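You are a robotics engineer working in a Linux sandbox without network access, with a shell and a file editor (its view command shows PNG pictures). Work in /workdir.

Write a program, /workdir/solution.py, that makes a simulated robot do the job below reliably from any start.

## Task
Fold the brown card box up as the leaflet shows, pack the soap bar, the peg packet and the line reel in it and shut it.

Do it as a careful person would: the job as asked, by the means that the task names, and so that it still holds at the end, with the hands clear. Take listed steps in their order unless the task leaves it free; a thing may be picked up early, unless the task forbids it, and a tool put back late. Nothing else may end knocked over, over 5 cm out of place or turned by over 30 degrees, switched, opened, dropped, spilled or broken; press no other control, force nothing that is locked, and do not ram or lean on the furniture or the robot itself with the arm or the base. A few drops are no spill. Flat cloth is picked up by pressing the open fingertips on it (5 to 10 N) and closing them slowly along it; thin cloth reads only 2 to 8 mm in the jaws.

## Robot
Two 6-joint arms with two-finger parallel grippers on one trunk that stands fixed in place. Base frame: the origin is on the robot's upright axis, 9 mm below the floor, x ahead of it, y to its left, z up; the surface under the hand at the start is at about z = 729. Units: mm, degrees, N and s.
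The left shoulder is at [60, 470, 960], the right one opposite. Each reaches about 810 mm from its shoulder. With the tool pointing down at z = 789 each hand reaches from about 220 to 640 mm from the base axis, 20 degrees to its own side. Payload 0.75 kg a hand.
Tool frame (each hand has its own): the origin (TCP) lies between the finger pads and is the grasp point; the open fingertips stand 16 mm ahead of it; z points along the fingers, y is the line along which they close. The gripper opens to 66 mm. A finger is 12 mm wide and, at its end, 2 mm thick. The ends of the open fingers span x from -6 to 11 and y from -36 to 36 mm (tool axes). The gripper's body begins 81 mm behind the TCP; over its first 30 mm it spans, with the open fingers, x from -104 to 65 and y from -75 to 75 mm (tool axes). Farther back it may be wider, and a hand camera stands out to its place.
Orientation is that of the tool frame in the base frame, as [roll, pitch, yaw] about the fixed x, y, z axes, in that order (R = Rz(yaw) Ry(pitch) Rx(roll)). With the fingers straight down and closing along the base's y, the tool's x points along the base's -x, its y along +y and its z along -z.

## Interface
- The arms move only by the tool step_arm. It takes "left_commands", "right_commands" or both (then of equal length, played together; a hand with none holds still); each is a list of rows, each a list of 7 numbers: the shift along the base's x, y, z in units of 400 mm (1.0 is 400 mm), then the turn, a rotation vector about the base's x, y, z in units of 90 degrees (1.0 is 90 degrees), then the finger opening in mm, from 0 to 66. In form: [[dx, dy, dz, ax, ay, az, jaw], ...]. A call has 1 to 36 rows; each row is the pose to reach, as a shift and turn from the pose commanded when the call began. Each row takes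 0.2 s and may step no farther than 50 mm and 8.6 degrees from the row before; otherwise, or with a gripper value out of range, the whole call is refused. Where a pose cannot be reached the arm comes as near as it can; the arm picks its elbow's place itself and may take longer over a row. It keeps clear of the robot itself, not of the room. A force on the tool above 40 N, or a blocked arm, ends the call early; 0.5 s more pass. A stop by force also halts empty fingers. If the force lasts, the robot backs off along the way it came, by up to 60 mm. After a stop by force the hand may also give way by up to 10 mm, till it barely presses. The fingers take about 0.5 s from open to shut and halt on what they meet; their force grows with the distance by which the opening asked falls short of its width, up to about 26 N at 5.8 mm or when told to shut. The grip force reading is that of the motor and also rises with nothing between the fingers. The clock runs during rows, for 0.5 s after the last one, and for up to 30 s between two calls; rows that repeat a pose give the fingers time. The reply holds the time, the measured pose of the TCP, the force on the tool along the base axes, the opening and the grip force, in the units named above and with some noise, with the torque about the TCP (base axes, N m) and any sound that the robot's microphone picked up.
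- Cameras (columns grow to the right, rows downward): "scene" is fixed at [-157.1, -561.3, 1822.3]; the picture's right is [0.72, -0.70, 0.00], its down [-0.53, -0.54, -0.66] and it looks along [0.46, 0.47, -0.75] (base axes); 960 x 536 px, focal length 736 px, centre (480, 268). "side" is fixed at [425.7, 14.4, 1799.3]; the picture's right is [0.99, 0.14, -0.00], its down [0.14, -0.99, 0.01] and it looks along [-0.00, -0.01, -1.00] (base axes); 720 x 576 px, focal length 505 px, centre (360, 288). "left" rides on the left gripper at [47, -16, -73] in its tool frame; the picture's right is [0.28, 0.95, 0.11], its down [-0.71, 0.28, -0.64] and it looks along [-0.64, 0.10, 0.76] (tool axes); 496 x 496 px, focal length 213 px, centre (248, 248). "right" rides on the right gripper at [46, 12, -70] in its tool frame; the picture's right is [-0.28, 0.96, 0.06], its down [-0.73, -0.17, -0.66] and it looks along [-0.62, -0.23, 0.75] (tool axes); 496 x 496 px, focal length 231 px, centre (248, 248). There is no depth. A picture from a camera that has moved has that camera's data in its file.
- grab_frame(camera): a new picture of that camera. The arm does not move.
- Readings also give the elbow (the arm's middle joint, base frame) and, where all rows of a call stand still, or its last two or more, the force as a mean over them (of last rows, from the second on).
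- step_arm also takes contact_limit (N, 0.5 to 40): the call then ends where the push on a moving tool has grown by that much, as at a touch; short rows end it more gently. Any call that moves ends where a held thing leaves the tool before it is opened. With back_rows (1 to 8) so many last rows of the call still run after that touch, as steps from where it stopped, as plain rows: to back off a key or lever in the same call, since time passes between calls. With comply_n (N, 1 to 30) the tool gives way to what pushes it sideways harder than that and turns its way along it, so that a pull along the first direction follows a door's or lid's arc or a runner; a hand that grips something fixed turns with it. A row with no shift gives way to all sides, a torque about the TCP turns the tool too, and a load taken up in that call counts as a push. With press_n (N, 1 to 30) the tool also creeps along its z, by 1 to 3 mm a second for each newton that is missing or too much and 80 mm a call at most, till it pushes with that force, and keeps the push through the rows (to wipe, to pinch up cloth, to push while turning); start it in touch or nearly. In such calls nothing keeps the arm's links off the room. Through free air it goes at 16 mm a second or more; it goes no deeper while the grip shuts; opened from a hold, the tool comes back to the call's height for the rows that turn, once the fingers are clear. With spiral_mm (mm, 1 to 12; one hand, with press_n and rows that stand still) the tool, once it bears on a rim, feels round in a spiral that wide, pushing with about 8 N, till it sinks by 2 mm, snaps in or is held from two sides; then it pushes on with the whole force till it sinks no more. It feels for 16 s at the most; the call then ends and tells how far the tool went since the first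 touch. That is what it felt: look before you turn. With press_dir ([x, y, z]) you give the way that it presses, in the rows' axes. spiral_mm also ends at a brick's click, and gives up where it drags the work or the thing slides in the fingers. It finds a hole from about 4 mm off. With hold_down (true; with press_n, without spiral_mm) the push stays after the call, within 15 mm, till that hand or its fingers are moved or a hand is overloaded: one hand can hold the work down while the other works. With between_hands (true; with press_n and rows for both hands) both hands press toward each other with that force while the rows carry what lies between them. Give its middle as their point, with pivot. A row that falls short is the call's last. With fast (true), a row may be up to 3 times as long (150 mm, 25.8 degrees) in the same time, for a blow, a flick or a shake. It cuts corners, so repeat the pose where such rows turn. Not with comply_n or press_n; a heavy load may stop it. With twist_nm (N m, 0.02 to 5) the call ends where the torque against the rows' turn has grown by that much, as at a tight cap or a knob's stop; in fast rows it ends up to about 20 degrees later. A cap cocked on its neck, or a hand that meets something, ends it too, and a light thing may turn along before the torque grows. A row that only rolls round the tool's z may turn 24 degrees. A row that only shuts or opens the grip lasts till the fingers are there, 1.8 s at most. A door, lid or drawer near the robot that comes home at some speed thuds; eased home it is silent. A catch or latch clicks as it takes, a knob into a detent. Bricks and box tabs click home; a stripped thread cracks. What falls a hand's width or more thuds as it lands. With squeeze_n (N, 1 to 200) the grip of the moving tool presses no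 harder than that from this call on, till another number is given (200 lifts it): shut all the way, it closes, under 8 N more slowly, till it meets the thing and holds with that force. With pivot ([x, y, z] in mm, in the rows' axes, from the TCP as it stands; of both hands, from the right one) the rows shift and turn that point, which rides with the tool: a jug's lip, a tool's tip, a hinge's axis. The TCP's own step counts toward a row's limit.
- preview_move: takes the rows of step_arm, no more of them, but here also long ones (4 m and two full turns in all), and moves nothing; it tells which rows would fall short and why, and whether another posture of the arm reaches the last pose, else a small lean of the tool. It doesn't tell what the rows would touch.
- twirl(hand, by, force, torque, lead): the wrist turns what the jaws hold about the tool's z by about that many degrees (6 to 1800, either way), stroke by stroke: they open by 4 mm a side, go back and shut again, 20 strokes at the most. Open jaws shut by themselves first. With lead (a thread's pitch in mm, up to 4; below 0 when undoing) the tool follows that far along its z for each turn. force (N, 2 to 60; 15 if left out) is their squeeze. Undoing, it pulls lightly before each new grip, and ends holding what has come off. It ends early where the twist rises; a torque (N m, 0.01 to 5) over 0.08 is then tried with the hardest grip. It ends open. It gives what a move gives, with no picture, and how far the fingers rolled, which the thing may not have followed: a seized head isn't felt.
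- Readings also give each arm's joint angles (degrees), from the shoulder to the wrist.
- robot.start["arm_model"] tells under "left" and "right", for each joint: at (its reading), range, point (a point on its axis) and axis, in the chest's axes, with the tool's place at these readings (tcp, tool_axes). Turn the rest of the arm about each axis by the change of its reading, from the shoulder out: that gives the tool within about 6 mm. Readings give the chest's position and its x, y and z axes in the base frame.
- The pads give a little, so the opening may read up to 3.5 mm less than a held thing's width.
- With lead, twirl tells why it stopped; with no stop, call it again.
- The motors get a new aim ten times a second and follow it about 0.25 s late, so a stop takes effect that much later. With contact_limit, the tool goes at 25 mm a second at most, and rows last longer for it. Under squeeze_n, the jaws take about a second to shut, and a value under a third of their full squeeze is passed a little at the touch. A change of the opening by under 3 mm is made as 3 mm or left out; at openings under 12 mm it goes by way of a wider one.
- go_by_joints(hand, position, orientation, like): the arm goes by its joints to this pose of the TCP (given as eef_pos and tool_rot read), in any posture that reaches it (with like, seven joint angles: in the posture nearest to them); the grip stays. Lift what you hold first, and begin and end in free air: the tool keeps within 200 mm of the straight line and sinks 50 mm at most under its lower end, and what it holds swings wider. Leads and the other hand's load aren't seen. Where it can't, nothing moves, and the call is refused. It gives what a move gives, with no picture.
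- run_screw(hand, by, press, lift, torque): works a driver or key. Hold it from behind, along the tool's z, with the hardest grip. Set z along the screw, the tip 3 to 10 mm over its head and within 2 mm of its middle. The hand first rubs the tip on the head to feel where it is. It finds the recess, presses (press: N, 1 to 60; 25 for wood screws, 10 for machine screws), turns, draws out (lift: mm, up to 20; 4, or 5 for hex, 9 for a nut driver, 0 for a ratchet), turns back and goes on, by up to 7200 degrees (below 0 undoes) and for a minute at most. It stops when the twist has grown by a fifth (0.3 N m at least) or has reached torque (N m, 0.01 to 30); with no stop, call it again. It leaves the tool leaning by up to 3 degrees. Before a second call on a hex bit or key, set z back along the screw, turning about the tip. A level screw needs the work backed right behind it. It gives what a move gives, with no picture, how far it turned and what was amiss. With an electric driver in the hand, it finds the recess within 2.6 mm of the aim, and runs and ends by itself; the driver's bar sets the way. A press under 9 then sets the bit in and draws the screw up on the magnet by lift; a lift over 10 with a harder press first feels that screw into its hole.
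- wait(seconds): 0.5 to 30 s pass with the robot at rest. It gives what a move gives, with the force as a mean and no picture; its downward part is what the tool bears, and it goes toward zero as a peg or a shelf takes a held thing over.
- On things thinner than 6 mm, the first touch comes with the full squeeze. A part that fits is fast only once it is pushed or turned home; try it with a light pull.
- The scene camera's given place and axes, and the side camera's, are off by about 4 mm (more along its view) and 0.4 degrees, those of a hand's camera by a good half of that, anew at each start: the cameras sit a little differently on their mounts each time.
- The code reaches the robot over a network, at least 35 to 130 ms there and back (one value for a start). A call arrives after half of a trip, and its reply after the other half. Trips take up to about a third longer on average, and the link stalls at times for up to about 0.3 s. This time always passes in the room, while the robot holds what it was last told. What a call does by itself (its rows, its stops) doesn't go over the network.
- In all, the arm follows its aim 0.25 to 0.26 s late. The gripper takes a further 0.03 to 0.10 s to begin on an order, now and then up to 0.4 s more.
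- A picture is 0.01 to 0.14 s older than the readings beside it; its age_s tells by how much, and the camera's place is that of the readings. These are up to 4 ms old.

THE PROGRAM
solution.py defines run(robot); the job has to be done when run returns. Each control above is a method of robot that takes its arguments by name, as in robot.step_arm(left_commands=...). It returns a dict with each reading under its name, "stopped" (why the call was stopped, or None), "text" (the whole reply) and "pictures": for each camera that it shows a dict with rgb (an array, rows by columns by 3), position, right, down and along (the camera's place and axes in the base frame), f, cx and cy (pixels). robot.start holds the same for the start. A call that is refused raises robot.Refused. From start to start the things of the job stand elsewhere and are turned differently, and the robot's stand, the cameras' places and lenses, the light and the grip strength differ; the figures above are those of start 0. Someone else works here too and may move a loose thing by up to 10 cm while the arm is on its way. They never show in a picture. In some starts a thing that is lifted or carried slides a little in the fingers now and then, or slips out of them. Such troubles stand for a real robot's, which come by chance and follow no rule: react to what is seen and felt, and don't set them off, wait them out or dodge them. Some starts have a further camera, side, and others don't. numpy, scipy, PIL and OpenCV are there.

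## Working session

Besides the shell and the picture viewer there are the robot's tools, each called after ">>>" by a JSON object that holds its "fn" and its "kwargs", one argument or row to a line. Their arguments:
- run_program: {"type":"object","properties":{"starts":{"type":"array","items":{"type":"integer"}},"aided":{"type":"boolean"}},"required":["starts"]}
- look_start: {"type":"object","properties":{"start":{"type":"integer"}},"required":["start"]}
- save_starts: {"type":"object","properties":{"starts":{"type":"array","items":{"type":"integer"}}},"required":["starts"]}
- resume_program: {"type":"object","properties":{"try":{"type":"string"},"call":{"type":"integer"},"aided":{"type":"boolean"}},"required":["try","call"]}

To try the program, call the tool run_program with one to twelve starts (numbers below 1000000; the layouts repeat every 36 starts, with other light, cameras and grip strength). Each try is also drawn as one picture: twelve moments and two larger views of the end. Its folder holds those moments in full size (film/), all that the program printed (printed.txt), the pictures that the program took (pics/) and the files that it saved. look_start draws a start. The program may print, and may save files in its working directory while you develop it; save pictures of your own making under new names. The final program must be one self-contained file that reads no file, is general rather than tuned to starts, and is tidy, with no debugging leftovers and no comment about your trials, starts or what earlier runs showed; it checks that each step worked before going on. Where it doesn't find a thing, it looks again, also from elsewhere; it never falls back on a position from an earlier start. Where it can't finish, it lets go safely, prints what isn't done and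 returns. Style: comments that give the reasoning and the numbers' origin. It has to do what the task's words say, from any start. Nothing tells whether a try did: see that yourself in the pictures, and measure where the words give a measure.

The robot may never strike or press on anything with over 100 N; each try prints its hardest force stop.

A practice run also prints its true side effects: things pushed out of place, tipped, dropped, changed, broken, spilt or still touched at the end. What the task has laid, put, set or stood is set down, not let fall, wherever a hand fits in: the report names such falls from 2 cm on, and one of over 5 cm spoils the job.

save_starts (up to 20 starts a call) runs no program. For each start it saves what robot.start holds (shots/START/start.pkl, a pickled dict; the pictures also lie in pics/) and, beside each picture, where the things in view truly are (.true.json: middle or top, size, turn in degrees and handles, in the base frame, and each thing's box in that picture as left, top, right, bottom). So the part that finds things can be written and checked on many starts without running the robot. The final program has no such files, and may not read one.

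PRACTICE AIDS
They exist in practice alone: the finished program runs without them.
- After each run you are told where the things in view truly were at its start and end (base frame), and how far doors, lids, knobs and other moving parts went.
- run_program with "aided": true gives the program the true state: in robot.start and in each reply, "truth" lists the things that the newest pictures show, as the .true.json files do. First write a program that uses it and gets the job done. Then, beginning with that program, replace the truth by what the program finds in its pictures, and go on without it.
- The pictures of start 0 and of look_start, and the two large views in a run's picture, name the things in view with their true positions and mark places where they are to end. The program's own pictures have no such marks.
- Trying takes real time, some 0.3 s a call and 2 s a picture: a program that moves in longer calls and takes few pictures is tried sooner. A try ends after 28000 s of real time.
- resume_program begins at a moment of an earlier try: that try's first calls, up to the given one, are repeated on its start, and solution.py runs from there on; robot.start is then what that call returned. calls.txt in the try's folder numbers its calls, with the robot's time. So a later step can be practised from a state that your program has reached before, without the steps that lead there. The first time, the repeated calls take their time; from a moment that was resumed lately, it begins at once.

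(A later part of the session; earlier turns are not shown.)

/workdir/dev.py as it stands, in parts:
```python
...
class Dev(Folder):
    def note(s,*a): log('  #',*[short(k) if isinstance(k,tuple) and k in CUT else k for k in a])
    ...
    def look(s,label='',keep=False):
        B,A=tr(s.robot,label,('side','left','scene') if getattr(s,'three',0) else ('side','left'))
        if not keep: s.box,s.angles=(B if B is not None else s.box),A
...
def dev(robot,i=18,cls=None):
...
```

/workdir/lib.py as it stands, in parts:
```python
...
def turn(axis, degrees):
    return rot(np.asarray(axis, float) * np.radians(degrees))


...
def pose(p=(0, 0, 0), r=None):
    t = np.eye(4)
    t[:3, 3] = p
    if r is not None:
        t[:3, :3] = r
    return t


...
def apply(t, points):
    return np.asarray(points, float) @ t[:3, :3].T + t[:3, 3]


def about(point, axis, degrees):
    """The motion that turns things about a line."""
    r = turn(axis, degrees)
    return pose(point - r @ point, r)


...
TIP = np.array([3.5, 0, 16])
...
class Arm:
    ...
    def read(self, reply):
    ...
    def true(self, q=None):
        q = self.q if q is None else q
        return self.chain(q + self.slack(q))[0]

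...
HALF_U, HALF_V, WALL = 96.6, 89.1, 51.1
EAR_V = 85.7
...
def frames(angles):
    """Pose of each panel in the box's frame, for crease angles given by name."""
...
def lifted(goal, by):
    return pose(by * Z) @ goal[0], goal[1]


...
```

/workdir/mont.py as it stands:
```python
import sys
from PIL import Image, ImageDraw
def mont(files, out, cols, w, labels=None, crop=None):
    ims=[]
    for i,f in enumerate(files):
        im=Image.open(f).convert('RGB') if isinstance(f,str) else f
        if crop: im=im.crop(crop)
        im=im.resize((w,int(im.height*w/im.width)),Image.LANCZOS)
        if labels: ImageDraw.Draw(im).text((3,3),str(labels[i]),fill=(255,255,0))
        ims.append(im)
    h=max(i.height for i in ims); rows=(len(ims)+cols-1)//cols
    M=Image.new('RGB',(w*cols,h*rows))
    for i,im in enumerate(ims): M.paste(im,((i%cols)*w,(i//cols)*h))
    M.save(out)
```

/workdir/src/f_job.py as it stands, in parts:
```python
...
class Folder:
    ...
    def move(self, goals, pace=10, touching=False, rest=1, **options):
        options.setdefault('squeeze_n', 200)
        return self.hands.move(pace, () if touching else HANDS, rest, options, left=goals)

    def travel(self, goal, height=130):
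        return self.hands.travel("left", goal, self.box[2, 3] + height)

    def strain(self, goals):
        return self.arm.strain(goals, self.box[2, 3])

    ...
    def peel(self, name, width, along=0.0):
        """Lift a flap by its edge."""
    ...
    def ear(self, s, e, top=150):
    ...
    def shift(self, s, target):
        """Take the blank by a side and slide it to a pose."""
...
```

```bash
cd /workdir && cat src/f_job.py dev.py x/f1.py fake.py last.py build.sh
```

```text
# ---------------------------------------------------------------- the job

TILTS = (0, -10, 10, -18, 18, -25, 25)
WORK = np.array([405.0, 330.0])


class Folder:
    def __init__(self, robot):
        self.robot = robot
        self.hands = Hands(robot)
        self.arm = self.hands.left
        self.box, self.angles = None, {}

    def move(self, goals, pace=10, touching=False, rest=1, **options):
        options.setdefault('squeeze_n', 200)
        return self.hands.move(pace, () if touching else HANDS, rest, options, left=goals)

    def travel(self, goal, height=130):
        return self.hands.travel("left", goal, self.box[2, 3] + height)

    def strain(self, goals):
        return self.arm.strain(goals, self.box[2, 3])

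    def tips(self, c):
        """Inner and outer fingertip in the plane across a crease: (outward, up)."""
        return apply(inverse(c.frame) @ self.arm.true(), [[c.corner, s * c.flip * self.arm.opening / 2, 16] for s in (-1, 1)])[:, 1:]

    def crease(self, name, path, along=0.0, tilts=TILTS):
        """The way to hold the hand at a crease that makes path(crease) easiest for the arm."""
        best = None
        for tilt in tilts:
            for flip in (1, -1):
                c = Crease(self.box, self.angles, name, along, tilt, flip)
                goals = path(c)
                cost = self.strain(goals) + abs(tilt) / 5 + abs(self.arm.posture(goals[0][0])[0] - self.arm.q).max() / 200
                if best is None or cost < best[0]:
                    best = cost, c, tilt, flip
        if best[0] < 12 or tilts is TILTS:
            self.note("crease", name, round(best[0], 1), best[2:])
        best[1].cost = best[0]
        return best[1]

    def drag(self, target):
        """Slide the blank under a fingertip."""
        for _ in range(6):
            shift = np.r_[target - self.box[:2, 3], 0]
            if np.linalg.norm(shift) < 12:
                return
            at = apply(self.box, [0, 0, 17])
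            down = (pose(at, turn(Z, heading(at - self.arm.shoulder)) @ np.diag([-1.0, 1, -1])), 0)
            self.travel(lifted(down, 8), 60)
            self.move(down, 4, True)
            self.arm.push = -6 * Z
            self.move([down, (pose(shift) @ down[0], 0)], 15, True)
            self.feel()
            self.arm.push = 0 * Z
            self.move((pose(shift + 30 * Z) @ down[0], 0), 15)
            self.look("dragged")

    def settle(self, goal, within=0.8):
        """Repeat a move in free air until the friction's leftover is small."""
        for _ in range(3):
            if np.linalg.norm(apply(self.arm.true(), TIP) - apply(goal[0], TIP)) < within:
                break
            self.move(goal)

    def pin(self, down, height=40, force=16):
        self.travel(lifted(down, 5), height)
        self.settle(lifted(down, 4))
        self.move(down, 4, True, 0)
        self.arm.push = -force * Z
        self.move([down, down], 4, True, 0)

    def unpin(self, c, inset, lean, opening=66):
        self.arm.push = 0 * Z
        self.move([c.hand([-inset, 6], lean, self.arm.opening, -1, self.arm.jaw)] + [c.hand([-inset, 6], lean, opening, -1)] * 2
                  + [c.hand([-inset, 25], lean / 2, opening, -1)], 15, squeeze_n=8)

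    def peel(self, name, width, along=0.0):
        """Lift a flap by its edge."""
        begin = max(0, self.angles.get(name, 0))
        edge = polar(width, begin, CARD / 2)
        inset = min(15, 62.5 - edge[0])
        flat = begin < 3
        for top in (48, 42, 36, 28, 20):
            c = self.crease(name, lambda c: [c.hand([-inset, 1], lean, inset + edge[0] - 8, -1) for lean in np.linspace(0, top, 7)], along, (0,) if flat else TILTS)
            if c.cost < 12:
                break
        opening = min(66, inset + edge[0] + 4 + begin / 4)
        self.pin(c.hand([-inset, 1], -1.5, opening, -1), 40 + edge[1])
        lean = -2
        span = inset + edge[0] - 1.5
        if flat:
            card = self.tips(c)[0, 1]
            self.move([c.hand([-inset, 1], -1.5, span, -1)] * 2 + [c.hand([-inset, 3], -5, span, -1)], 20, True, 0)
            lean = np.degrees((self.tips(c)[1, 1] - card) / span)
            self.note(round(lean, 1))
        else:
            self.move([c.hand([-inset, 1], lean, span + 1, -1)], 20, True, 0)
        self.move([c.hand([-inset, 1], lean, span, -1, self.arm.jaw)] + [c.hand([-inset, 1], lean, span, -1, span - 9)] * 2, 20, True, 0, squeeze_n=8)
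        self.feel(c)
        left = self.arm.opening + 1 - edge[0]
        high = max(0, edge[1] + 1)
        goals = []
        for f in np.linspace(0, 1, int(top / 6) + 2)[1:] ** 1.2:
            line = polar(width, begin + f * (top + 2) * (1 + left / width), CARD / 2) + [left, -1.4]
            span = np.sqrt(line @ line - high ** 2)
            lean = heading(line) - heading([span, high])
            goals.append(c.hand([-inset, 1], lean, span - 1, -1)[0])
        self.move([(g, span - 9) for g in goals], 20, True, 0, squeeze_n=9)
        self.feel(c, name)
        self.unpin(c, inset, lean)
        self.look("free")

    def lift(self, name, width, along=0.0):
        for _ in range(7):
            if self.angles.get(name, 0) > 38:
                return
            self.peel(name, width, along)
        raise Failed("not raised")

    def stand(self, c, name, width, low=14):
        """Shut the jaws on a half raised flap, so that it ends upright between them."""
        span = polar(width, self.angles[name], CARD / 2)[0] + 6
        self.pin(c.hand([-6, 1], 0, min(66, span + 8), -1), 80, 10)
        self.move([c.hand([-6, 1], 0, o, -1, o - 1) for o in np.arange(span, 16, -4)] or [c.hand([-6, 1], 0, 18, -1)], 20, True, 1, squeeze_n=12)
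        self.feel(c, name)
        self.arm.push = 0 * Z
        self.move([c.hand([-6, low], 0, 18, -1, self.arm.jaw)] * 2 + [c.hand([0, low], 0, 0)] * 2, 20, True, 0)
        self.feel(c, name)

    def side(self, s):
        name = ("side", s)
        self.lift(name, WALL)
        held = lambda c, a, jaw=0: c.hand(polar(14, a), a - 90, 0, 0, jaw)
        c = self.crease(name, lambda c: [held(c, a) for a in range(90, 140, 9)])
        self.stand(c, name, WALL)
        self.move([held(c, a) for a in np.linspace(90, 136, 8)], 15, True)
        self.feel(c, name)
        self.move([held(c, a) for a in np.linspace(136, 85, 8)] + [c.hand([3, 14], -5, 30)] * 2 + [c.hand([10, 70], 0, 30)], 15)
        self.look("side")

    def ear(self, s, e, top=150):
        name = ("ear", s, e)
        stands = self.angles["side", s]
        corner = apply(self.box, [s * HALF_U, e * EAR_V, 0])

        def held(flip, side, angle, jaw=0, out=0):
            r = np.array([np.cross(flip * Z, -s * X), flip * Z, -s * X]).T
            tipped = about(corner, self.box[:3, 0], e * min(1.5, angle / 20) * (jaw == 0))
            return tipped @ self.box @ frames({("side", s): side, name: angle})[name] @ pose([s * (146 - 22 + out), e * (EAR_V + 30), 0] - r @ TIP, r), jaw

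        now, side = self.angles.get(name, 0), 77
        flip = min((1, -1), key=lambda f: self.strain([held(f, side, a) for a in np.linspace(now, top, 8)]))
        self.note(name, flip, self.strain([held(flip, side, a) for a in np.linspace(now, top, 8)]))
        self.travel(held(flip, stands, now, 40, 32))
        self.move([held(flip, stands, now, 40)], 10)
        self.move([held(flip, stands, now)] * 3 + [held(flip, side, a) for a in np.linspace(now, top, 22)], 20, True)
        self.look("over", keep=True)
        rest = 0.6 * top - 7
        self.move([held(flip, side, a) for a in np.linspace(top, rest, 10)] + [held(flip, stands, rest, 20)] * 2 + [held(flip, stands, rest, 20, 50)], 20)
        self.look("ear")

    def shift(self, s, target):
        """Take the blank by a side and slide it to a pose."""
        name = ("side", s)
        a = self.angles[name]
        held = lambda c, jaw=0, r=25: c.hand(polar(r, a), a - 90, 0, 0, jaw)
        c = self.crease(name, lambda c: [held(c)])
        self.travel(held(c, 40, 60), 90)
        self.move([held(c, 40)] + [held(c)] * 3)
        way = target @ inverse(self.box)
        c.frame = way @ c.frame
        self.move([held(c)], 12)
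        self.move([held(c, 30)] * 2 + [held(c, 30, 70)])
        self.look("shifted")

import pickle
np.set_printoptions(precision=1,suppress=True,linewidth=200)
def log(*a):
    with open('log.txt','a') as f: print(*a,file=f)
DOWN=np.diag([-1.,1,-1])
def draw(view,panels,place=None,s=2,col=(0,255,255),img=None):
    place=view.place if place is None else place
    im=cv2.resize(view.rgb,None,fx=s,fy=s,interpolation=cv2.INTER_CUBIC) if img is None else img
    e=Edges(view,place,panels,2)
    for p,sc in zip(e.pixel,e.score): cv2.circle(im,tuple(int(round(a)) for a in (p+.5)*s-.5),1,col if sc[1:4].max()>.3 else (255,0,0),-1)
    return im
OFFS={18:{'left':[-0.09,0.0,-0.1,0.5,0.29,2.3],'right':[0.09,0.15,-0.38,-0.18,0.47,-1.19]}}
NAMES={'front wall':'front','wall top':'top','inner wall':'inner','back wall':'back','lid':'lid','lid flap':'flap','left side':('side',-1),'right side':('side',1),'left lid wing':('wing',-1),'right lid wing':('wing',1),
 'left front ear':('ear',-1,-1),'right front ear':('ear',1,-1),'left back ear':('ear',-1,1),'right back ear':('ear',1,1)}
def short(n): return n if isinstance(n,str) else n[0][0]+''.join('+' if k>0 else '-' for k in n[1:])
MID={'base':(0,0),'front':(0,-114.8),'top':(0,-143.6),'inner':(0,-172),'back':(0,114.7),'lid':(0,224.4)}
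for s_ in (-1,1):
    MID['side',s_]=(122.1*s_,0); MID['ear',s_,-1]=(122.1*s_,-115.1); MID['ear',s_,1]=(122.1*s_,114.2)
def true_state(truth,A):
    C={}
    for t in truth:
        n=t['name'].replace('brown card box ','')
        if n in NAMES: A[NAMES[n]]=t['now']; C[NAMES[n]]=t['centre']
        if n=='brown card box': C['base']=t['centre']
    F=frames(A); ks=[k for k in C if k in MID and (CUT[k][0] in C or k=='base')]
    if len(ks)<3: return None,C
    p=np.array([apply(F[k],[*MID[k],0]) for k in ks]); q=np.array([C[k] for k in ks])
    r=Rotation.align_vectors(q-q.mean(0),p-p.mean(0))[0].as_matrix()
    if r[2,2]>np.cos(np.radians(.8)): r=turn(Z,heading(r[:,0]))
    return pose(q.mean(0)-r@p.mean(0),r),C
def tr(robot,label,cams=('side','scene'),A={}):
    T=[]
    for c in cams:
        r=robot.grab_frame(camera=c); T+=r['truth']
        from PIL import Image
        tr.n=getattr(tr,'n',0)+1; Image.fromarray(r['pictures'][c]['rgb']).save(f't{tr.n:03d}_{c}_{label}.png')
    B,C=true_state(T,A)
    log(getattr(robot,'n','')-len(cams),label,None if B is None else f'{B[:3,3]} yaw {heading(B[:3,0]):.1f} tilt {np.degrees(np.arccos(min(1,B[2,2]))):.0f}',' '.join(f'{short(n)}={A[n]:.1f}'+'?'*(n not in C) for n in PANELS if n in A and abs(A[n])>.6))
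    return B,dict(A)
def hand(p,toward,across,at=(3.5,0,16)):
    z=unit(toward); y=unit(np.asarray(across,float)-z*(z@across)); R=np.array([np.cross(y,z),y,z]).T
    return pose(np.asarray(p,float)-R@at,R)
class Dev(Folder):
    def note(s,*a): log('  #',*[short(k) if isinstance(k,tuple) and k in CUT else k for k in a])
    def feel(s,c=None,n=None):
        if c: return log('   ',st(s,c),ang(s,n) if n else '',s.hands.heard)
        a=s.arm; log('   ',apply(inverse(s.box)@a.true(),[[3.5,-a.opening/2,16],[3.5,a.opening/2,16]]).ravel(),a.force,a.opening,s.hands.reply['left_grasp_force'],s.hands.heard)
    def look(s,label='',keep=False):
        B,A=tr(s.robot,label,('side','left','scene') if getattr(s,'three',0) else ('side','left'))
        if not keep: s.box,s.angles=(B if B is not None else s.box),A
class Tap:
    """robot wrapper: saves the program's state before each call, keyed by the last motion's time, for resume_program"""
    def __init__(s,robot): s.r=robot; s.start=robot.start; s.Refused=robot.Refused; s.J=None; s.last=None; s.n=0
    def save(s):
        if s.J is None or s.last is None or type(s.r).__name__=='Fake': return
        st=({h:dict(a.__dict__) for h,a in s.J.hands.arms.items()},{k:v for k,v in s.J.__dict__.items() if k not in ('robot','hands','arm','eyes') and not callable(v)},s.n,
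            {k:v for k,v in s.J.eyes.__dict__.items() if k not in ('robot','hands')} if hasattr(s.J,'eyes') else {})
        pickle.dump(st,open(key(s.last),'wb'))
    def __getattr__(s,n):
        def f(**k):
            s.n+=1; r=getattr(s.r,n)(**k)
            if 'left_eef_pos' in r: s.last=r
            return r
        return f
def key(r): return '/workdir/state/'+'_'.join(f'{a:.0f}' for a in [r['t'],*np.array(r['left_eef_pos'])/5])+'.pkl'
def dev(robot,i=18,cls=None):
    import glob
    robot=Tap(robot); J=(cls or Dev)(robot); robot.J=J
    if i in OFFS:
        for h in HANDS: J.hands.arms[h].error[:6]=OFFS[i][h]
    if robot.start['t']>1:
        me=np.array([robot.start['t'],*np.array(robot.start['left_eef_pos'])/5])
        f=min(glob.glob('/workdir/state/*'),key=lambda f:abs(np.array(f[15:-4].split('_'),float)-me)@[.2,1,1,1])
        arms,job,robot.n,eyes=pickle.load(open(f,'rb')); log('resumed',f[15:-4],me)
        for h in HANDS: J.hands.arms[h].__dict__.update(arms[h])
        J.__dict__.update(job)
        if eyes: J.eyes.__dict__.update(eyes)
    play=J.hands.play
    def play2(*a,**k): r=play(*a,**k); robot.save(); return r
    J.hands.play=play2
    J.fake=type(robot.r).__name__=='Fake'
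    return J

def run(robot):
    try: main(robot)
    except Failed as e: log('FAILED',e)
def ang(J,n):
    a={}; true_state(J.robot.grab_frame(camera='left')['truth'],a); return a.get(n)
def st(J,c):
    A=J.arm; t=apply(inverse(c.frame)@A.true(),[[c.corner,s*c.flip*A.opening/2,16] for s in (-1,1)])
    return f"in {t[0,1]:.1f},{t[0,2]:.1f} out {t[1,1]:.1f},{t[1,2]:.1f} ({heading(t[1,1:]):.1f}) F {A.force} o {A.opening} g {J.hands.reply['left_grasp_force']}"
def main(robot):
    J=dev(robot); J.look('begin')
    if J.fake:
        J.box=pose([*WORK,720]); J.look=lambda l,keep=False:J.angles.update({('side',s):{'free':47}.get(l,70) for s in (1,-1)}); J.look('')
    J.shift(1,pose([415,330,J.box[2,3]]))
    for e in (1,-1):
        for s in (1,-1): J.ear(s,e)
# kinematic stand-in: python3 fake.py START [START..]  (checks reach/syntax only)
import sys,os,runpy,pickle,json,glob,numpy as np,traceback
sys.path.insert(0,'/workdir'); import lib
from scipy.spatial.transform import Rotation
class Fake:
    class Refused(Exception): pass
    def __init__(s,i):
        s.start=pickle.load(open(f'/workdir/shots/{i}/start.pkl','rb')); T={}
        for f in sorted(glob.glob(f'/workdir/shots/{i}/pics/*.true.json'))[::-1]:
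            for t in json.load(open(f))['things']: T[t['name']]=t
        s.start['truth']=list(T.values()); s.r=dict(s.start); s.a={h:lib.Arm(s.start,h) for h in lib.HANDS}; s.n=0
    def step_arm(s,**k):
        s.r=dict(s.r); s.n+=1
        for h,a in s.a.items():
            rows=k.get(h+'_commands')
            if not rows: continue
            assert len(rows)<=36
            d=np.diff(np.array([[0]*7]+rows),axis=0)
            assert np.linalg.norm(d[:,:3],axis=1).max()*400<=50 and np.linalg.norm(d[:,3:6],axis=1).max()*90<=14
            c=a.command
            for r in rows:
                a.command=lib.pose(c[:3,3]+400*np.array(r[:3]),lib.rot(np.array(r[3:6])*np.pi/2)@c[:3,:3])
                q,m=a.solve(a.command,a.q); q=q+lib.SAG*a.loads(q); b=a.band(q); a.q=np.clip(a.q,q-b,q+b)
            T=a.chain(a.q)[0]
            s.r.update({h+'_eef_pos':T[:3,3],h+'_tool_rot':Rotation.from_matrix(T[:3,:3]).as_euler('xyz',degrees=True),h+'_joint angles':np.insert(a.q,2,0),h+'_finger_gap':r[6]})
        s.r['t']+=.2*len(k.get('left_commands') or k['right_commands'])+.6
        return s.r
    def wait(s,**k): return s.r
    def preview_move(s,**k): return {"text":""}
    def grab_frame(s,camera): return {'pictures':{camera:s.start['pictures'][camera]},'truth':s.start['truth']}
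os.makedirs('/tmp/fk',exist_ok=True); os.chdir('/tmp/fk')
for i in sys.argv[1:]:
    open('log.txt','w'); r=Fake(i)
    try: runpy.run_path('/workdir/solution.py')['run'](r); print(i,'ok',r.n,round(r.r['t']))
    except Exception: print(i,traceback.format_exc()[-700:])
# last.py pattern cols width [crop] : log + montage of the newest run's tNNN pictures
import sys,glob,os
from mont import *
d=max(glob.glob('/workdir/runs/*'),key=os.path.basename)
if os.path.exists(d+'/log.txt'): print(open(d+'/log.txt').read()[-9000:])
if len(sys.argv)>1:
    f=sorted(sum([glob.glob(d+'/t*'+p+'*.png') for p in sys.argv[1].split(',')],[]))
    mont(f,'/workdir/v/a.png',int(sys.argv[2]),int(sys.argv[3]),[os.path.basename(x)[5:-4] for x in f],eval(sys.argv[4]) if len(sys.argv)>4 else None)
#!/bin/bash
# build.sh [script]: library + (dev helpers + script) -> solution.py ; lib.py = library alone
cd /workdir; cat src/*.py > lib.py
if [ -n "$1" ]; then cat lib.py dev.py $1 > solution.py; else cp lib.py solution.py; fi
python3 -c "import ast;ast.parse(open('solution.py').read())"
```

```bash
cd /workdir && ls v x runs | head -120; ls runs/039_start18; cat runs/039_start18/log.txt; python3 -c "
import json
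t=json.load(open('shots/18/pics/000_side.true.json'))
for x in t['things']: print(x)
" | cut -c1-400
```

```text
runs:
004_start0
005_start0
005_start13
005_start16
005_start24
005_start3
005_start5
006_start13
007_start0
007_start18
007_start26
008_start18
009_start18
009_start26
010_start18
011_start18
012_start18
013_start18
014_start18
015_start18
016_start18
017_start18
018_start18
019_start18
020_start18
021_start18
022_start18
023_start18
024_start18
025_start18
026_start18
027_start18
028_start18
029_start18
030_start18
031_start18
032_start18
033_start18
034_start18
035_start18
036_start18
037_start18
038_start18
039_start18

v:
a.png
b.png

x:
cal.py
e1.py
e2.py
e3.py
e4.py
e5.py
e6.py
f1.py
g1.py
id.py
pv.py
rock.py
calls.txt
film
film.png
log.txt
pics
printed.txt
solution.py
t001_side_begin.png
t002_left_begin.png
t003_side_shifted.png
t004_left_shifted.png
t005_side_over.png
t006_left_over.png
t007_side_ear.png
t008_left_ear.png
resumed 188_103_66_156 [188.  102.6  66.1 156. ]
120 begin [391.9 352.3 720. ] yaw -9.0 tilt 0 s-=69.7 s+=69.1
  # crease s+ 0.1 (0, 1)
126 shifted [415.3 330.4 720.1] yaw 0.2 tilt 0 s-=69.6 s+=68.7
  # e++ -1 0
132 over [427.1 317.  720.3] yaw 6.7 tilt 0 front=0.7 s-=69.6 s+=75.0 e++=141.0
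135 ear [428.  319.2 720. ] yaw 6.4 tilt 0 front=0.7 s-=69.6 s+=69.3 e++=76.6
  # e-+ -1 23.118089016821674
FAILED the left arm does not reach [293. 424. 791.]
{'name': 'brown card box', 'centre': [392.0, 46.0, 720.0], 'size': [193.0, 178.0, 3.0], 'yaw': -4.0, 'tilt': 0, 'foot_top_z': [718.0, 721.0], 'box': [318, 257, 427, 376]}
{'name': 'soap bar', 'centre': [319.0, -212.0, 734.0], 'size': [82.0, 51.0, 23.0], 'yaw': 91.0, 'tilt': 0, 'foot_top_z': [722.0, 745.0], 'box': [202, 256, 251, 286]}
{'name': 'brown card box inside', 'top': [392.0, 48.0, 721.0], 'size': [166.0, 141.0], 'yaw': -4.0}
{'name': 'peg packet', 'centre': [422.0, -238.0, 734.0], 'size': [80.0, 39.0, 23.0], 'yaw': -42.0, 'tilt': 0, 'foot_top_z': [722.0, 746.0], 'box': [184, 305, 234, 354]}
{'name': 'line reel', 'centre': [489.0, -291.0, 734.0], 'size': [55.0, 55.0, 23.0], 'yaw': 123.0, 'tilt': 0, 'foot_top_z': [722.0, 745.0], 'box': [160, 351, 194, 384]}
{'name': 'small white tray', 'centre': [406.0, -248.0, 725.0], 'size': [140.0, 303.0, 13.0], 'yaw': -103.0, 'tilt': 0, 'foot_top_z': [718.0, 731.0], 'box': [144, 229, 264, 414]}
{'name': 'brown card box inner wall', 'centre': [381.0, -126.0, 720.0], 'handles': [[379.0, -143.0, 720.0]], 'moves': 'turns', 'axis': [-1.0, 0.07, 0.0], 'pivot': [382.0, -101.0, 720.0], 'now': -0.0, 'shut_open': [90.0, 0.0], 'box': [257, 255, 295, 362]}
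{'name': 'brown card box left side', 'centre': [270.0, 54.0, 720.0], 'moves': 'turns', 'axis': [0.07, 1.0, 0.0], 'pivot': [296.0, 52.0, 720.0], 'now': 0.0, 'shut_open': [90.0, 0.0], 'box': [329, 229, 382, 258]}
{'name': 'brown card box wall top', 'centre': [382.0, -97.0, 720.0], 'moves': 'turns', 'axis': [-1.0, 0.07, 0.0], 'pivot': [383.0, -94.0, 720.0], 'now': -0.0, 'shut_open': [90.0, 0.0], 'box': [285, 256, 299, 363]}
{'name': 'brown card box back wall', 'centre': [399.0, 161.0, 720.0], 'moves': 'turns', 'axis': [1.0, -0.07, 0.0], 'pivot': [398.0, 135.0, 720.0], 'now': -0.0, 'shut_open': [90.0, 0.0], 'box': [420, 268, 458, 378]}
{'name': 'brown card box left back ear', 'centre': [278.0, 168.0, 720.0], 'handles': [[289.0, 189.0, 720.0]], 'moves': 'turns', 'axis': [1.0, -0.07, 0.0], 'pivot': [275.0, 140.0, 720.0], 'now': 0.0, 'shut_open': [90.0, 0.0], 'box': [440, 240, 461, 267]}
{'name': 'brown card box front wall', 'centre': [384.0, -69.0, 720.0], 'moves': 'turns', 'axis': [-1.0, 0.07, 0.0], 'pivot': [386.0, -43.0, 720.0], 'now': -0.0, 'shut_open': [90.0, 0.0], 'box': [288, 254, 328, 367]}
{'name': 'brown card box left front ear', 'centre': [263.0, -61.0, 720.0], 'handles': [[271.0, -84.0, 720.0]], 'moves': 'turns', 'axis': [-1.0, 0.07, 0.0], 'pivot': [264.0, -31.0, 720.0], 'now': -0.0, 'shut_open': [90.0, 0.0], 'box': [296, 228, 332, 256]}
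{'name': 'brown card box right side', 'centre': [514.0, 38.0, 720.0], 'moves': 'turns', 'axis': [-0.07, -1.0, 0.0], 'pivot': [488.0, 40.0, 720.0], 'now': 0.0, 'shut_open': [90.0, 0.0], 'box': [316, 367, 419, 405]}
{'name': 'brown card box right front ear', 'centre': [506.0, -77.0, 720.0], 'handles': [[500.0, -99.0, 720.0]], 'moves': 'turns', 'axis': [-1.0, 0.07, 0.0], 'pivot': [509.0, -48.0, 720.0], 'now': -0.0, 'shut_open': [90.0, 0.0], 'box': [283, 366, 320, 395]}
{'name': 'brown card box right back ear', 'centre': [521.0, 152.0, 720.0], 'handles': [[518.0, 174.0, 720.0]], 'moves': 'turns', 'axis': [1.0, -0.07, 0.0], 'pivot': [520.0, 124.0, 720.0], 'now': 0.0, 'shut_open': [90.0, 0.0], 'box': [416, 378, 451, 406]}
```

View /workdir/start0/pics/000_scene.png

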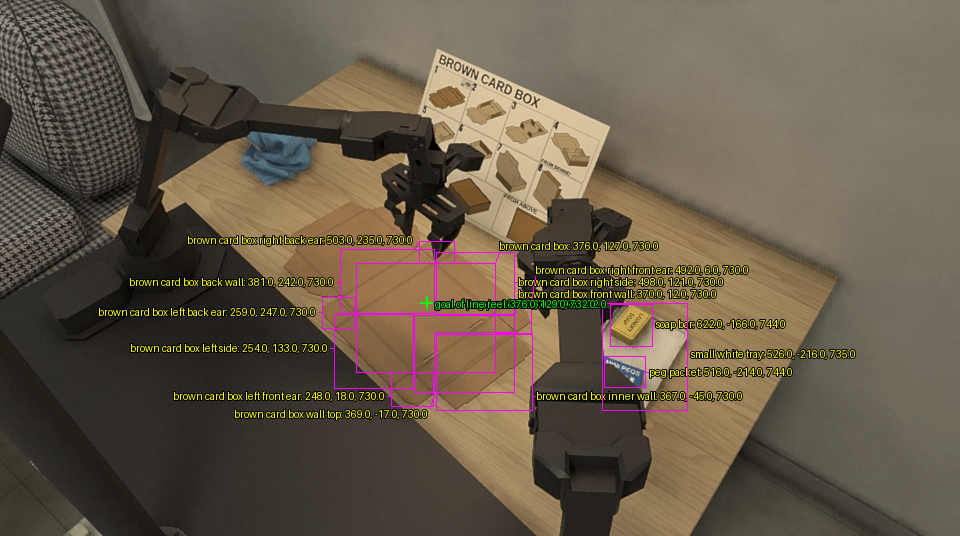

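```bash
cd /workdir && cat runs/020_start18/log.txt | cut -c1-200 | tail -30; cat runs/020_start18/printed.txt | tail; cat runs/038_start18/log.txt | cut -c1-170 | tail -45
```

```text
begin [438.7  89.9 720. ] yaw -2.2 tilt 0 s-=27.5
[ 39.7 -67.6  10.7  39.6 -75.    4.8]
[ 39.9 -66.4   8.5  40.  -73.8   2.5] [-7.5 -7.4  7.9]
[ 40.6 -65.2   8.1  40.6 -72.6   2.1] [-8.6 -9.4 14.3]
held [439.4  91.3 720. ] yaw -1.9 tilt 0 s-=27.5
[-120.5   19.3   34.6] [-11.2   9.4   3.9] [-0.09, 0.02, -0.12] 0.3 
p70 [441.7  92.2 720. ] yaw -2.9 tilt 0 s-=58.8
rel70 [443.1  92.5 720. ] yaw -3.6 tilt 0 s-=30.8
[-100.1   21.7   36.5] [-11.5  10.    3.4] [-0.06, 0.0, -0.1] 0.9 
p90 [445.2  92.7 719.9] yaw -4.5 tilt 0 s-=83.1
rel90 [445.1  92.8 719.9] yaw -4.5 tilt 0 s-=42.7
[-83.5  18.8  36.4] [-9.9  9.3  4.9] [-0.04, 0.01, -0.08] 0.9 
p110 [445.4  92.8 720. ] yaw -4.5 tilt 0 s-=111.4
rel110 [445.3  92.8 720. ] yaw -4.5 tilt 0 s-=58.5
[-72.6  19.7  31.5] [-10.2   9.8   4.4] [-0.09, -0.03, -0.07] 0.6 
p130 [445.4  92.8 720. ] yaw -4.5 tilt 0 s-=128.7
rel130 [445.4  92.8 720. ] yaw -4.6 tilt 0 s-=68.6
[-67.2  19.5  26.8] [-12.1  10.9   9. ] [0.24, 0.36, -0.06] 0.6 
p145 [445.5  92.8 720. ] yaw -4.6 tilt 0 s-=139.0 e--=-8.9 e-+=-8.9
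rel145 [445.6  92.7 720.1] yaw -4.6 tilt 0 s-=76.8 e--=-0.8 e-+=-0.8
[-63.5  18.7  21.3] [-15.8  12.9  17. ] [0.46, 0.71, -0.09] 0.7 
p160 [447.4  91.9 719.9] yaw -4.8 tilt 0 s-=147.3 e--=-28.6 e-+=-28.5
rel160 [447.4  91.8 719.8] yaw -4.8 tilt 0 s-=83.3 e--=-13.6 e-+=-13.6
[-58.5  18.5  13.1] [-16.3  13.9  21.8] [0.52, 0.91, -0.06] 0.1 
p175 [451.   90.2 719.8] yaw -5.2 tilt 0 s-=160.4 e--=-76.1 e-+=-76.1
rel175 [450.9  90.3 719.9] yaw -5.2 tilt 0 s-=90.8 e--=-38.2 e-+=-38.2
52 side [421.4 340.1 719.9] yaw -6.6 tilt 0 s-=70.5 s+=1.3
  # crease s+ 9.8 (0, 1)
  # -2.8
    in -7.2,1.7 out 49.9,-0.8 (-0.9) F [11.2 -2.9 15.7] o 57.1 g 7.0  
    in -8.1,1.9 out 38.6,18.5 (25.5) F [ 7.9 -2.6 15.5] o 49.6 g 0.1 0.0 
65 free [413.9 342.  719.9] yaw -7.1 tilt 0 s-=70.3 w+=0.7 e++=1.2
  # crease s+ 10.7 (0, 1)
  # -2.6
    in -8.1,1.8 out 49.9,-0.6 (-0.7) F [14.  -3.4 13.5] o 58.1 g 6.5  
    in -9.0,2.3 out 44.1,21.1 (25.6) F [12.5 -3.4 13.6] o 56.4 g 6.7 25.9 
78 free [407.2 343.1 719.9] yaw -7.6 tilt 0 s-=70.2 s+=7.3 e++=1.1
  # crease s+ 4.3 (18, 1)
    in -11.8,1.5 out 49.6,-0.8 (-0.9) F [ 3.9 -0.8 16.4] o 61.5 g 8.6  
    in -8.7,3.8 out 22.8,39.5 (60.0) F [ 9.8  0.2 17.3] o 47.6 g 4.3 56.4 
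91 free [397.1 344.7 720. ] yaw -8.0 tilt 0 s-=69.9 s+=27.6 e++=1.1
  # crease s+ 5.1 (18, 1)
    in -13.9,1.4 out 40.8,-0.8 (-1.2) F [ 1.9 -1.7 19.2] o 54.7 g 8.2  
    in -12.6,2.8 out 12.4,29.6 (67.2) F [ 5.1  0.3 19.4] o 36.7 g 0.0 97.3 
104 free [391.2 349.3 720. ] yaw -8.5 tilt 0 s-=69.9 s+=47.8 e++=1.1
  # crease s+ 5.2 (18, 1)
    in -5.3,1.8 out 15.1,1.9 (7.3) F [ 4.6 -2.1 13.1] o 20.4 g 3.2 70.0 
    in -1.5,12.0 out 0.5,12.0 (87.8) F [10.2 -5.  -5.9] o 2.0 g 32.7 85.5 
    in -10.6,7.6 out -9.2,9.0 (135.7) F [ 2.8 -1.6  3.5] o 2.0 g 32.6 130.4 
117 side [391.9 352.3 720. ] yaw -8.9 tilt 0 s-=69.7 s+=69.1
in 9.2,45.4 out 9.2,45.4 (78.5) F [10.7 -2.8 -3. ] o 0.0 g 25.8
121 push [380.8 355.4 720. ] yaw -9.8 tilt 0 s-=69.7 s+=69.0
in 1.3,45.1 out 1.3,45.1 (88.4) F [10.2 -3.6 -2.8] o 0.0 g 25.5
124 push [373.1 357.3 720. ] yaw -10.6 tilt 0 s-=69.7 s+=69.0
in -6.0,45.4 out -6.0,45.4 (97.5) F [10.5 -3.8 -3.5] o 0.0 g 25.7
127 push [366.2 360.2 720. ] yaw -11.4 tilt 0 s-=69.7 s+=68.8
in -14.9,45.2 out -14.9,45.2 (108.3) F [10.9 -2.9 -3.7] o 0.0 g 25.0
130 push [357.4 361.9 720.1] yaw -12.3 tilt 0 s-=69.7 s+=68.8
133 pushed [357.4 361.9 720. ] yaw -12.3 tilt 0 s-=69.7 s+=68.8
  # e++ -1 80 3.7333333333333343
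139 over [366.  350.9 720.4] yaw -6.9 tilt 0 front=0.7 back=-0.7 s-=69.6 s+=81.5 e++=144.2
142 ear [366.  352.1 720.1] yaw -6.9 tilt 0 s-=69.6 w-=1.2 s+=69.3 e++=77.4
  # e-+ -1 100 10.133333333333335
147 over [298.2 298.3 728.2] yaw -50.4 tilt 4 back=1.9 lid=2.2 s-=94.3 w-=1.2 e--=51.2 e-+=2.8 s+=68.9 e++=77.0
150 ear [298.8 292.4 727.5] yaw -53.3 tilt 3 back=2.3 lid=1.2 s-=90.2 w-=1.2 e--=53.8 e-+=3.1 s+=68.9 e++=77.0
  # e+- 1 80 3.699999999999998
156 over [320.1 288.2 720.2] yaw -49.4 tilt 0 lid=1.2? s-=70.6 w-=1.2? e--=26.6 e-+=1.0 s+=68.8 e++=77.0
159 ear [320.1 288.2 720.2] yaw -49.4 tilt 0 lid=1.2? s-=70.6 w-=1.2? e--=26.6 e-+=1.0 s+=68.8 e++=77.0
  # e-- 1 90 30.416721263682376
164 over [320.1 288.2 720.2] yaw -49.4 tilt 0 lid=1.2? s-=70.6 w-=1.2? e--=26.6 e-+=1.0 s+=68.8 e++=77.0
167 ear [320.1 288.2 720.2] yaw -49.4 tilt 0 lid=1.2? s-=70.6 w-=1.2? e--=26.6 e-+=1.0 s+=68.8 e++=77.0
```

```bash
cd /workdir && python3 -c "
from mont import *
mont(['runs/039_start18/t005_side_over.png','runs/039_start18/t006_left_over.png','runs/039_start18/t007_side_ear.png','runs/039_start18/t008_left_ear.png'],'v/a.png',4,400,None,None)"
```

```text
(no output)
```

View /workdir/v/a.png

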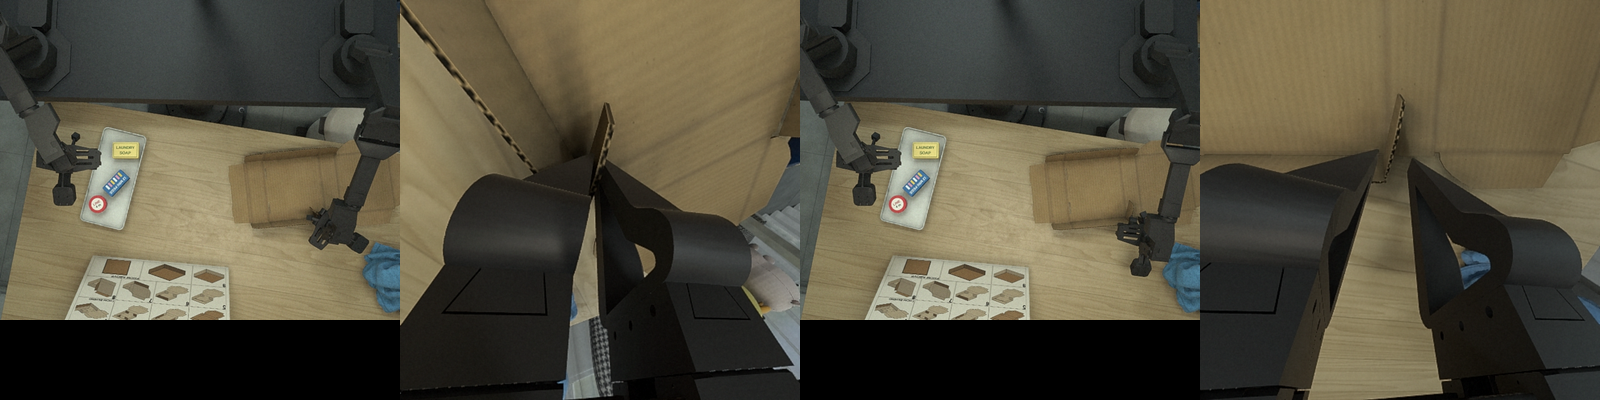

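```bash
cd /workdir && python3 - <<'E'
s=open('src/f_job.py').read()
a=s.index("    def ear("); b=s.index("    def shift(")
s=s[:a]+'''    def ear(self, s, e, top=145):
        name = ("ear", s, e)
        stands = self.angles["side", s]
        corner = apply(self.box, [s * HALF_U, e * EAR_V, 0])

        def held(way, side, angle, jaw=0, out=0):
            flip, tilt = way
            r = turn(Z, s * e * tilt) @ np.array([np.cross(flip * Z, -s * X), flip * Z, -s * X]).T
            tipped = about(corner, self.box[:3, 0], e * min(1.5, angle / 20) * (jaw == 0))
            at = [s * (146 - 22 + out), e * (EAR_V + 30 - tilt / 6), 0]
            return tipped @ self.box @ frames({("side", s): side, name: angle})[name] @ pose(at - r @ TIP, r), jaw

        now, side = self.angles.get(name, 0), 75
        cost = lambda way: self.strain([held(way, side, a) for a in np.linspace(now, top, 8)]) + way[1] / 10
        way = min([(flip, tilt) for flip in (1, -1) for tilt in (0, 15, 30)], key=cost)
        self.note(name, way, cost(way))
        self.travel(held(way, stands, now, 40, 36))
        self.move([held(way, stands, now, 40)], 10)
        self.move([held(way, stands, now)] * 3 + [held(way, side, a) for a in np.linspace(now, top, 22)], 20, True)
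        self.look("over", keep=True)
        rest = 0.6 * top - 10
        self.move([held(way, side, a) for a in np.linspace(top, rest, 10)] + [held(way, stands, rest, 20)] * 2 + [held(way, stands, rest, 20, 50)], 20)
        self.look("ear")

'''+s[b:]
open('src/f_job.py','w').write(s)
E
./build.sh x/f1.py; python3 fake.py 18; cat /tmp/fk/log.txt | tail
```

```text
18 ok 21 92
0 begin [391.9  46.  720. ] yaw -3.8 tilt 0 
  # crease s+ 0.2 (0, -1)
  # e++ (-1, 0) 0.0
  # e-+ (-1, 30) 3.0
  # e+- (1, 0) 3.0471654636637595
  # e-- (1, 30) 3.3890587931133567
```

>>> {"fn": "resume_program", "kwargs": {
  "try": "038_start18",
  "call": 120,
  "aided": true
}}

```text
start 18: the program ran to its end; ended at 236 s after 24 calls; force stops 0; side effects: none; picture: runs/040_start18/film.png
truly, at the start (base frame, mm): brown card box middle [392.0, 46.0, 720.0], turned -4.0 degrees; soap bar middle [319.0, -212.0, 734.0], turned 91.0 degrees; brown card box inside top [392.0, 48.0, 721.0], turned -4.0 degrees; peg packet middle [422.0, -238.0, 734.0], turned -42.0 degrees; line reel middle [489.0, -291.0, 734.0], turned 123.0 degrees; small white tray middle [406.0, -248.0, 725.0], turned -103.0 degrees; brown card box inner wall middle [381.0, -126.0, 720.0], turned to -0.0 degrees (shut 90.0, open 0.0); brown card box left side middle [270.0, 54.0, 720.0], turned to 0.0 degrees (shut 90.0, open 0.0); brown card box wall top middle [382.0, -97.0, 720.0], turned to -0.0 degrees (shut 90.0, open 0.0); brown card box back wall middle [399.0, 161.0, 720.0], turned to -0.0 degrees (shut 90.0, open 0.0); brown card box left back ear middle [278.0, 168.0, 720.0], turned to 0.0 degrees (shut 90.0, open 0.0); brown card box front wall middle [384.0, -69.0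, 720.0], turned to -0.0 degrees (shut 90.0, open 0.0); brown card box left front ear middle [263.0, -61.0, 720.0], turned to -0.0 degrees (shut 90.0, open 0.0); brown card box right side middle [514.0, 38.0, 720.0], turned to 0.0 degrees (shut 90.0, open 0.0); brown card box right front ear middle [506.0, -77.0, 720.0], turned to -0.0 degrees (shut 90.0, open 0.0); brown card box right back ear middle [521.0, 152.0, 720.0], turned to 0.0 degrees (shut 90.0, open 0.0)
truly, at the end (base frame, mm): brown card box middle [418.0, 327.0, 720.0], turned -1.0 degrees; soap bar middle [319.0, -212.0, 734.0], turned 91.0 degrees; brown card box inside top [418.0, 329.0, 721.0], turned -1.0 degrees; peg packet middle [422.0, -238.0, 734.0], turned -42.0 degrees; line reel middle [489.0, -291.0, 734.0], turned 123.0 degrees; brown card box left back ear middle [340.0, 420.0, 753.0], turned to 77.2 degrees (shut 90.0, open 0.0); brown card box left side middle [313.0, 328.0, 744.0], turned to 70.7 degrees (shut 90.0, open 0.0); brown card box back wall middle [419.0, 442.0, 720.0], turned to -0.2 degrees (shut 90.0, open 0.0); brown card box left lid wing middle [308.0, 556.0, 720.0], turned to 1.2 degrees (shut 90.0, open 0.0); brown card box right back ear middle [498.0, 419.0, 754.0], turned to 76.1 degrees (shut 90.0, open 0.0); brown card box lid middle [420.0, 551.0, 720.0], turned to 0.1 degrees (shut 90.0, open 0.0); brown card box left front ear middle [312.0, 213.0, 744.0], turned to 0.0 degrees (shut 90.0, open 0.0); brown card box right side middle [523.0, 326.0, 744.0], turned to 69.1 degrees (shut 90.0, open 0.0); brown card box front wall middle [416.0, 212.0, 720.0], turned to 0.7 degrees (shut 90.0, open 0.0); small white tray middle [406.0, -248.0, 725.0], turned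 -103.0 degrees; brown card box right lid wing middle [532.0, 554.0, 720.0], turned to 0.6 degrees (shut 90.0, open 0.0)
truly, parts that move: brown card box inner wall turns from 90 (shut) to 0 (open) degrees: -0 at the start, -0 to -0 on the way, -0 at the end; brown card box left side turns from 90 (shut) to 0 (open) degrees: 0 at the start, 0 to 77.1 on the way, 70.7 at the end; brown card box wall top turns from 90 (shut) to 0 (open) degrees: -0 at the start, -0 to -0 on the way, -0 at the end; brown card box back wall turns from 90 (shut) to 0 (open) degrees: -0 at the start, -0.6 to -0 on the way, -0.2 at the end; brown card box left back ear turns from 90 (shut) to 0 (open) degrees: 0 at the start, 0 to 145.6 on the way, 77.2 at the end; brown card box front wall turns from 90 (shut) to 0 (open) degrees: -0 at the start, -0 to 0.8 on the way, 0.7 at the end; brown card box left front ear turns from 90 (shut) to 0 (open) degrees: -0 at the start, -0 to -0 on the way, 0 at the end; brown card box right side turns from 90 (shut) to 0 (open) degrees: 0 at the start, 0 to 73.9 on the way, 69.1 at the end
```

```bash
cd /workdir && python3 last.py
```

```text
resumed 188_103_66_156 [188.  102.6  66.1 156. ]
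120 begin [391.9 352.3 720. ] yaw -9.0 tilt 0 s-=69.7 s+=69.1
  # crease s+ 0.1 (0, 1)
126 shifted [415.2 330.  720. ] yaw -0.0 tilt 0 s-=69.7 s+=68.8
  # e++ (-1, 0) 0.0
131 over [415.7 326.9 719.9] yaw 0.7 tilt 0 s-=69.7 s+=73.9 e++=141.9
134 ear [416.6 327.9 720.1] yaw -0.0 tilt 0 s-=69.7 w-=1.2 s+=69.3 e++=76.2
  # e-+ (-1, 30) 3.0
139 over [416.3 325.7 720.3] yaw -0.2 tilt 0 front=0.8 s-=77.1 w-=1.2 e-+=145.6 s+=69.1 e++=76.2
142 ear [417.7 327.  720. ] yaw -0.6 tilt 0 front=0.7 s-=70.7 w-=1.2 e-+=77.2 s+=69.1 e++=76.1
  # e+- (1, 0) 6.489052356266981
FAILED the left arm does not reach [542. 214. 794.]
```

```bash
cd /workdir && python3 - <<'E'
s=open('src/f_job.py').read()
a=s.index("        now, side = self.angles.get(name, 0), 75"); b=s.index("    def shift(")
s=s[:a]+'''        def above(way, angle, jaw):
            return lifted((pose(held(way, stands, angle, jaw, 22)[0][:3, 3], held(way, 86, angle, jaw)[0][:3, :3]), jaw), 16)

        now, side = self.angles.get(name, 0), 75
        cost = lambda way: self.strain([above(way, now, 40)] + [held(way, side, a) for a in np.linspace(now, top, 8)]) + abs(way[1]) / 10
        way = min([(flip, tilt) for flip in (1, -1) for tilt in (0, 15, 30)], key=cost)
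        self.note(name, way, cost(way))
        self.travel(above(way, now, 40), 90)
        self.move([held(way, side, now, 40)], 10)
        self.move([held(way, side, now)] * 3 + [held(way, side, a) for a in np.linspace(now, top, 22)], 20, True)
        self.look("over", keep=True)
        rest = 0.6 * top - 10
        self.move([held(way, side, a) for a in np.linspace(top, rest, 10)] + [held(way, side, rest, 20)] * 2 + [lifted(above(way, rest, 20), 12)], 20)
        self.look("ear")

'''+s[b:]
open('src/f_job.py','w').write(s)
E
cat > x/f1.py <<'E'
def main(robot):
    J=dev(robot); J.look('begin')
    if J.fake:
        J.box=pose([418,327,720]); J.look=lambda l,keep=False:J.angles.update({('side',s):{'free':47}.get(l,70) for s in (1,-1)}); J.look('')
    for s in (1,-1): J.ear(s,-1)
    J.three=1
    for i in range(3): J.peel('inner',49.7)
E
./build.sh x/f1.py; python3 fake.py 18; cat /tmp/fk/log.txt | tail; tail -8 runs/040_start18/calls.txt | cut -c1-100
```

```text
18 ok 32 77
    in -16.3,-16.1 out 35.2,-23.4 (-33.7) F [ 1.1 -0.5  0. ] o 52.0 g 0.1  
    in -18.5,-13.8 out 10.9,15.9 (55.7) F [ 1.1 -0.5  0. ] o 41.783752059598854 g 0.1 -0.0 
  # crease inner 0.2 (0, -1)
  # -6.6
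    in -16.3,-16.1 out 35.2,-23.4 (-33.7) F [ 1.1 -0.5  0. ] o 52.0 g 0.1  
    in -18.5,-13.8 out 10.9,15.9 (55.7) F [ 1.1 -0.5  0. ] o 41.783752059598854 g 0.1 -0.0 
  # crease inner 0.2 (0, -1)
  # -6.6
    in -16.3,-16.1 out 35.2,-23.4 (-33.7) F [ 1.1 -0.5  0. ] o 52.0 g 0.1  
    in -18.5,-13.8 out 10.9,15.9 (55.7) F [ 1.1 -0.5  0. ] o 41.783752059598854 g 0.1 -0.0 
137 221.4 s step_arm
138 222.9 s step_arm
139 229.8 s step_arm
140 229.8 s grab_frame
141 230.1 s grab_frame
142 235.8 s step_arm
143 235.9 s grab_frame
144 236.1 s grab_frame
```

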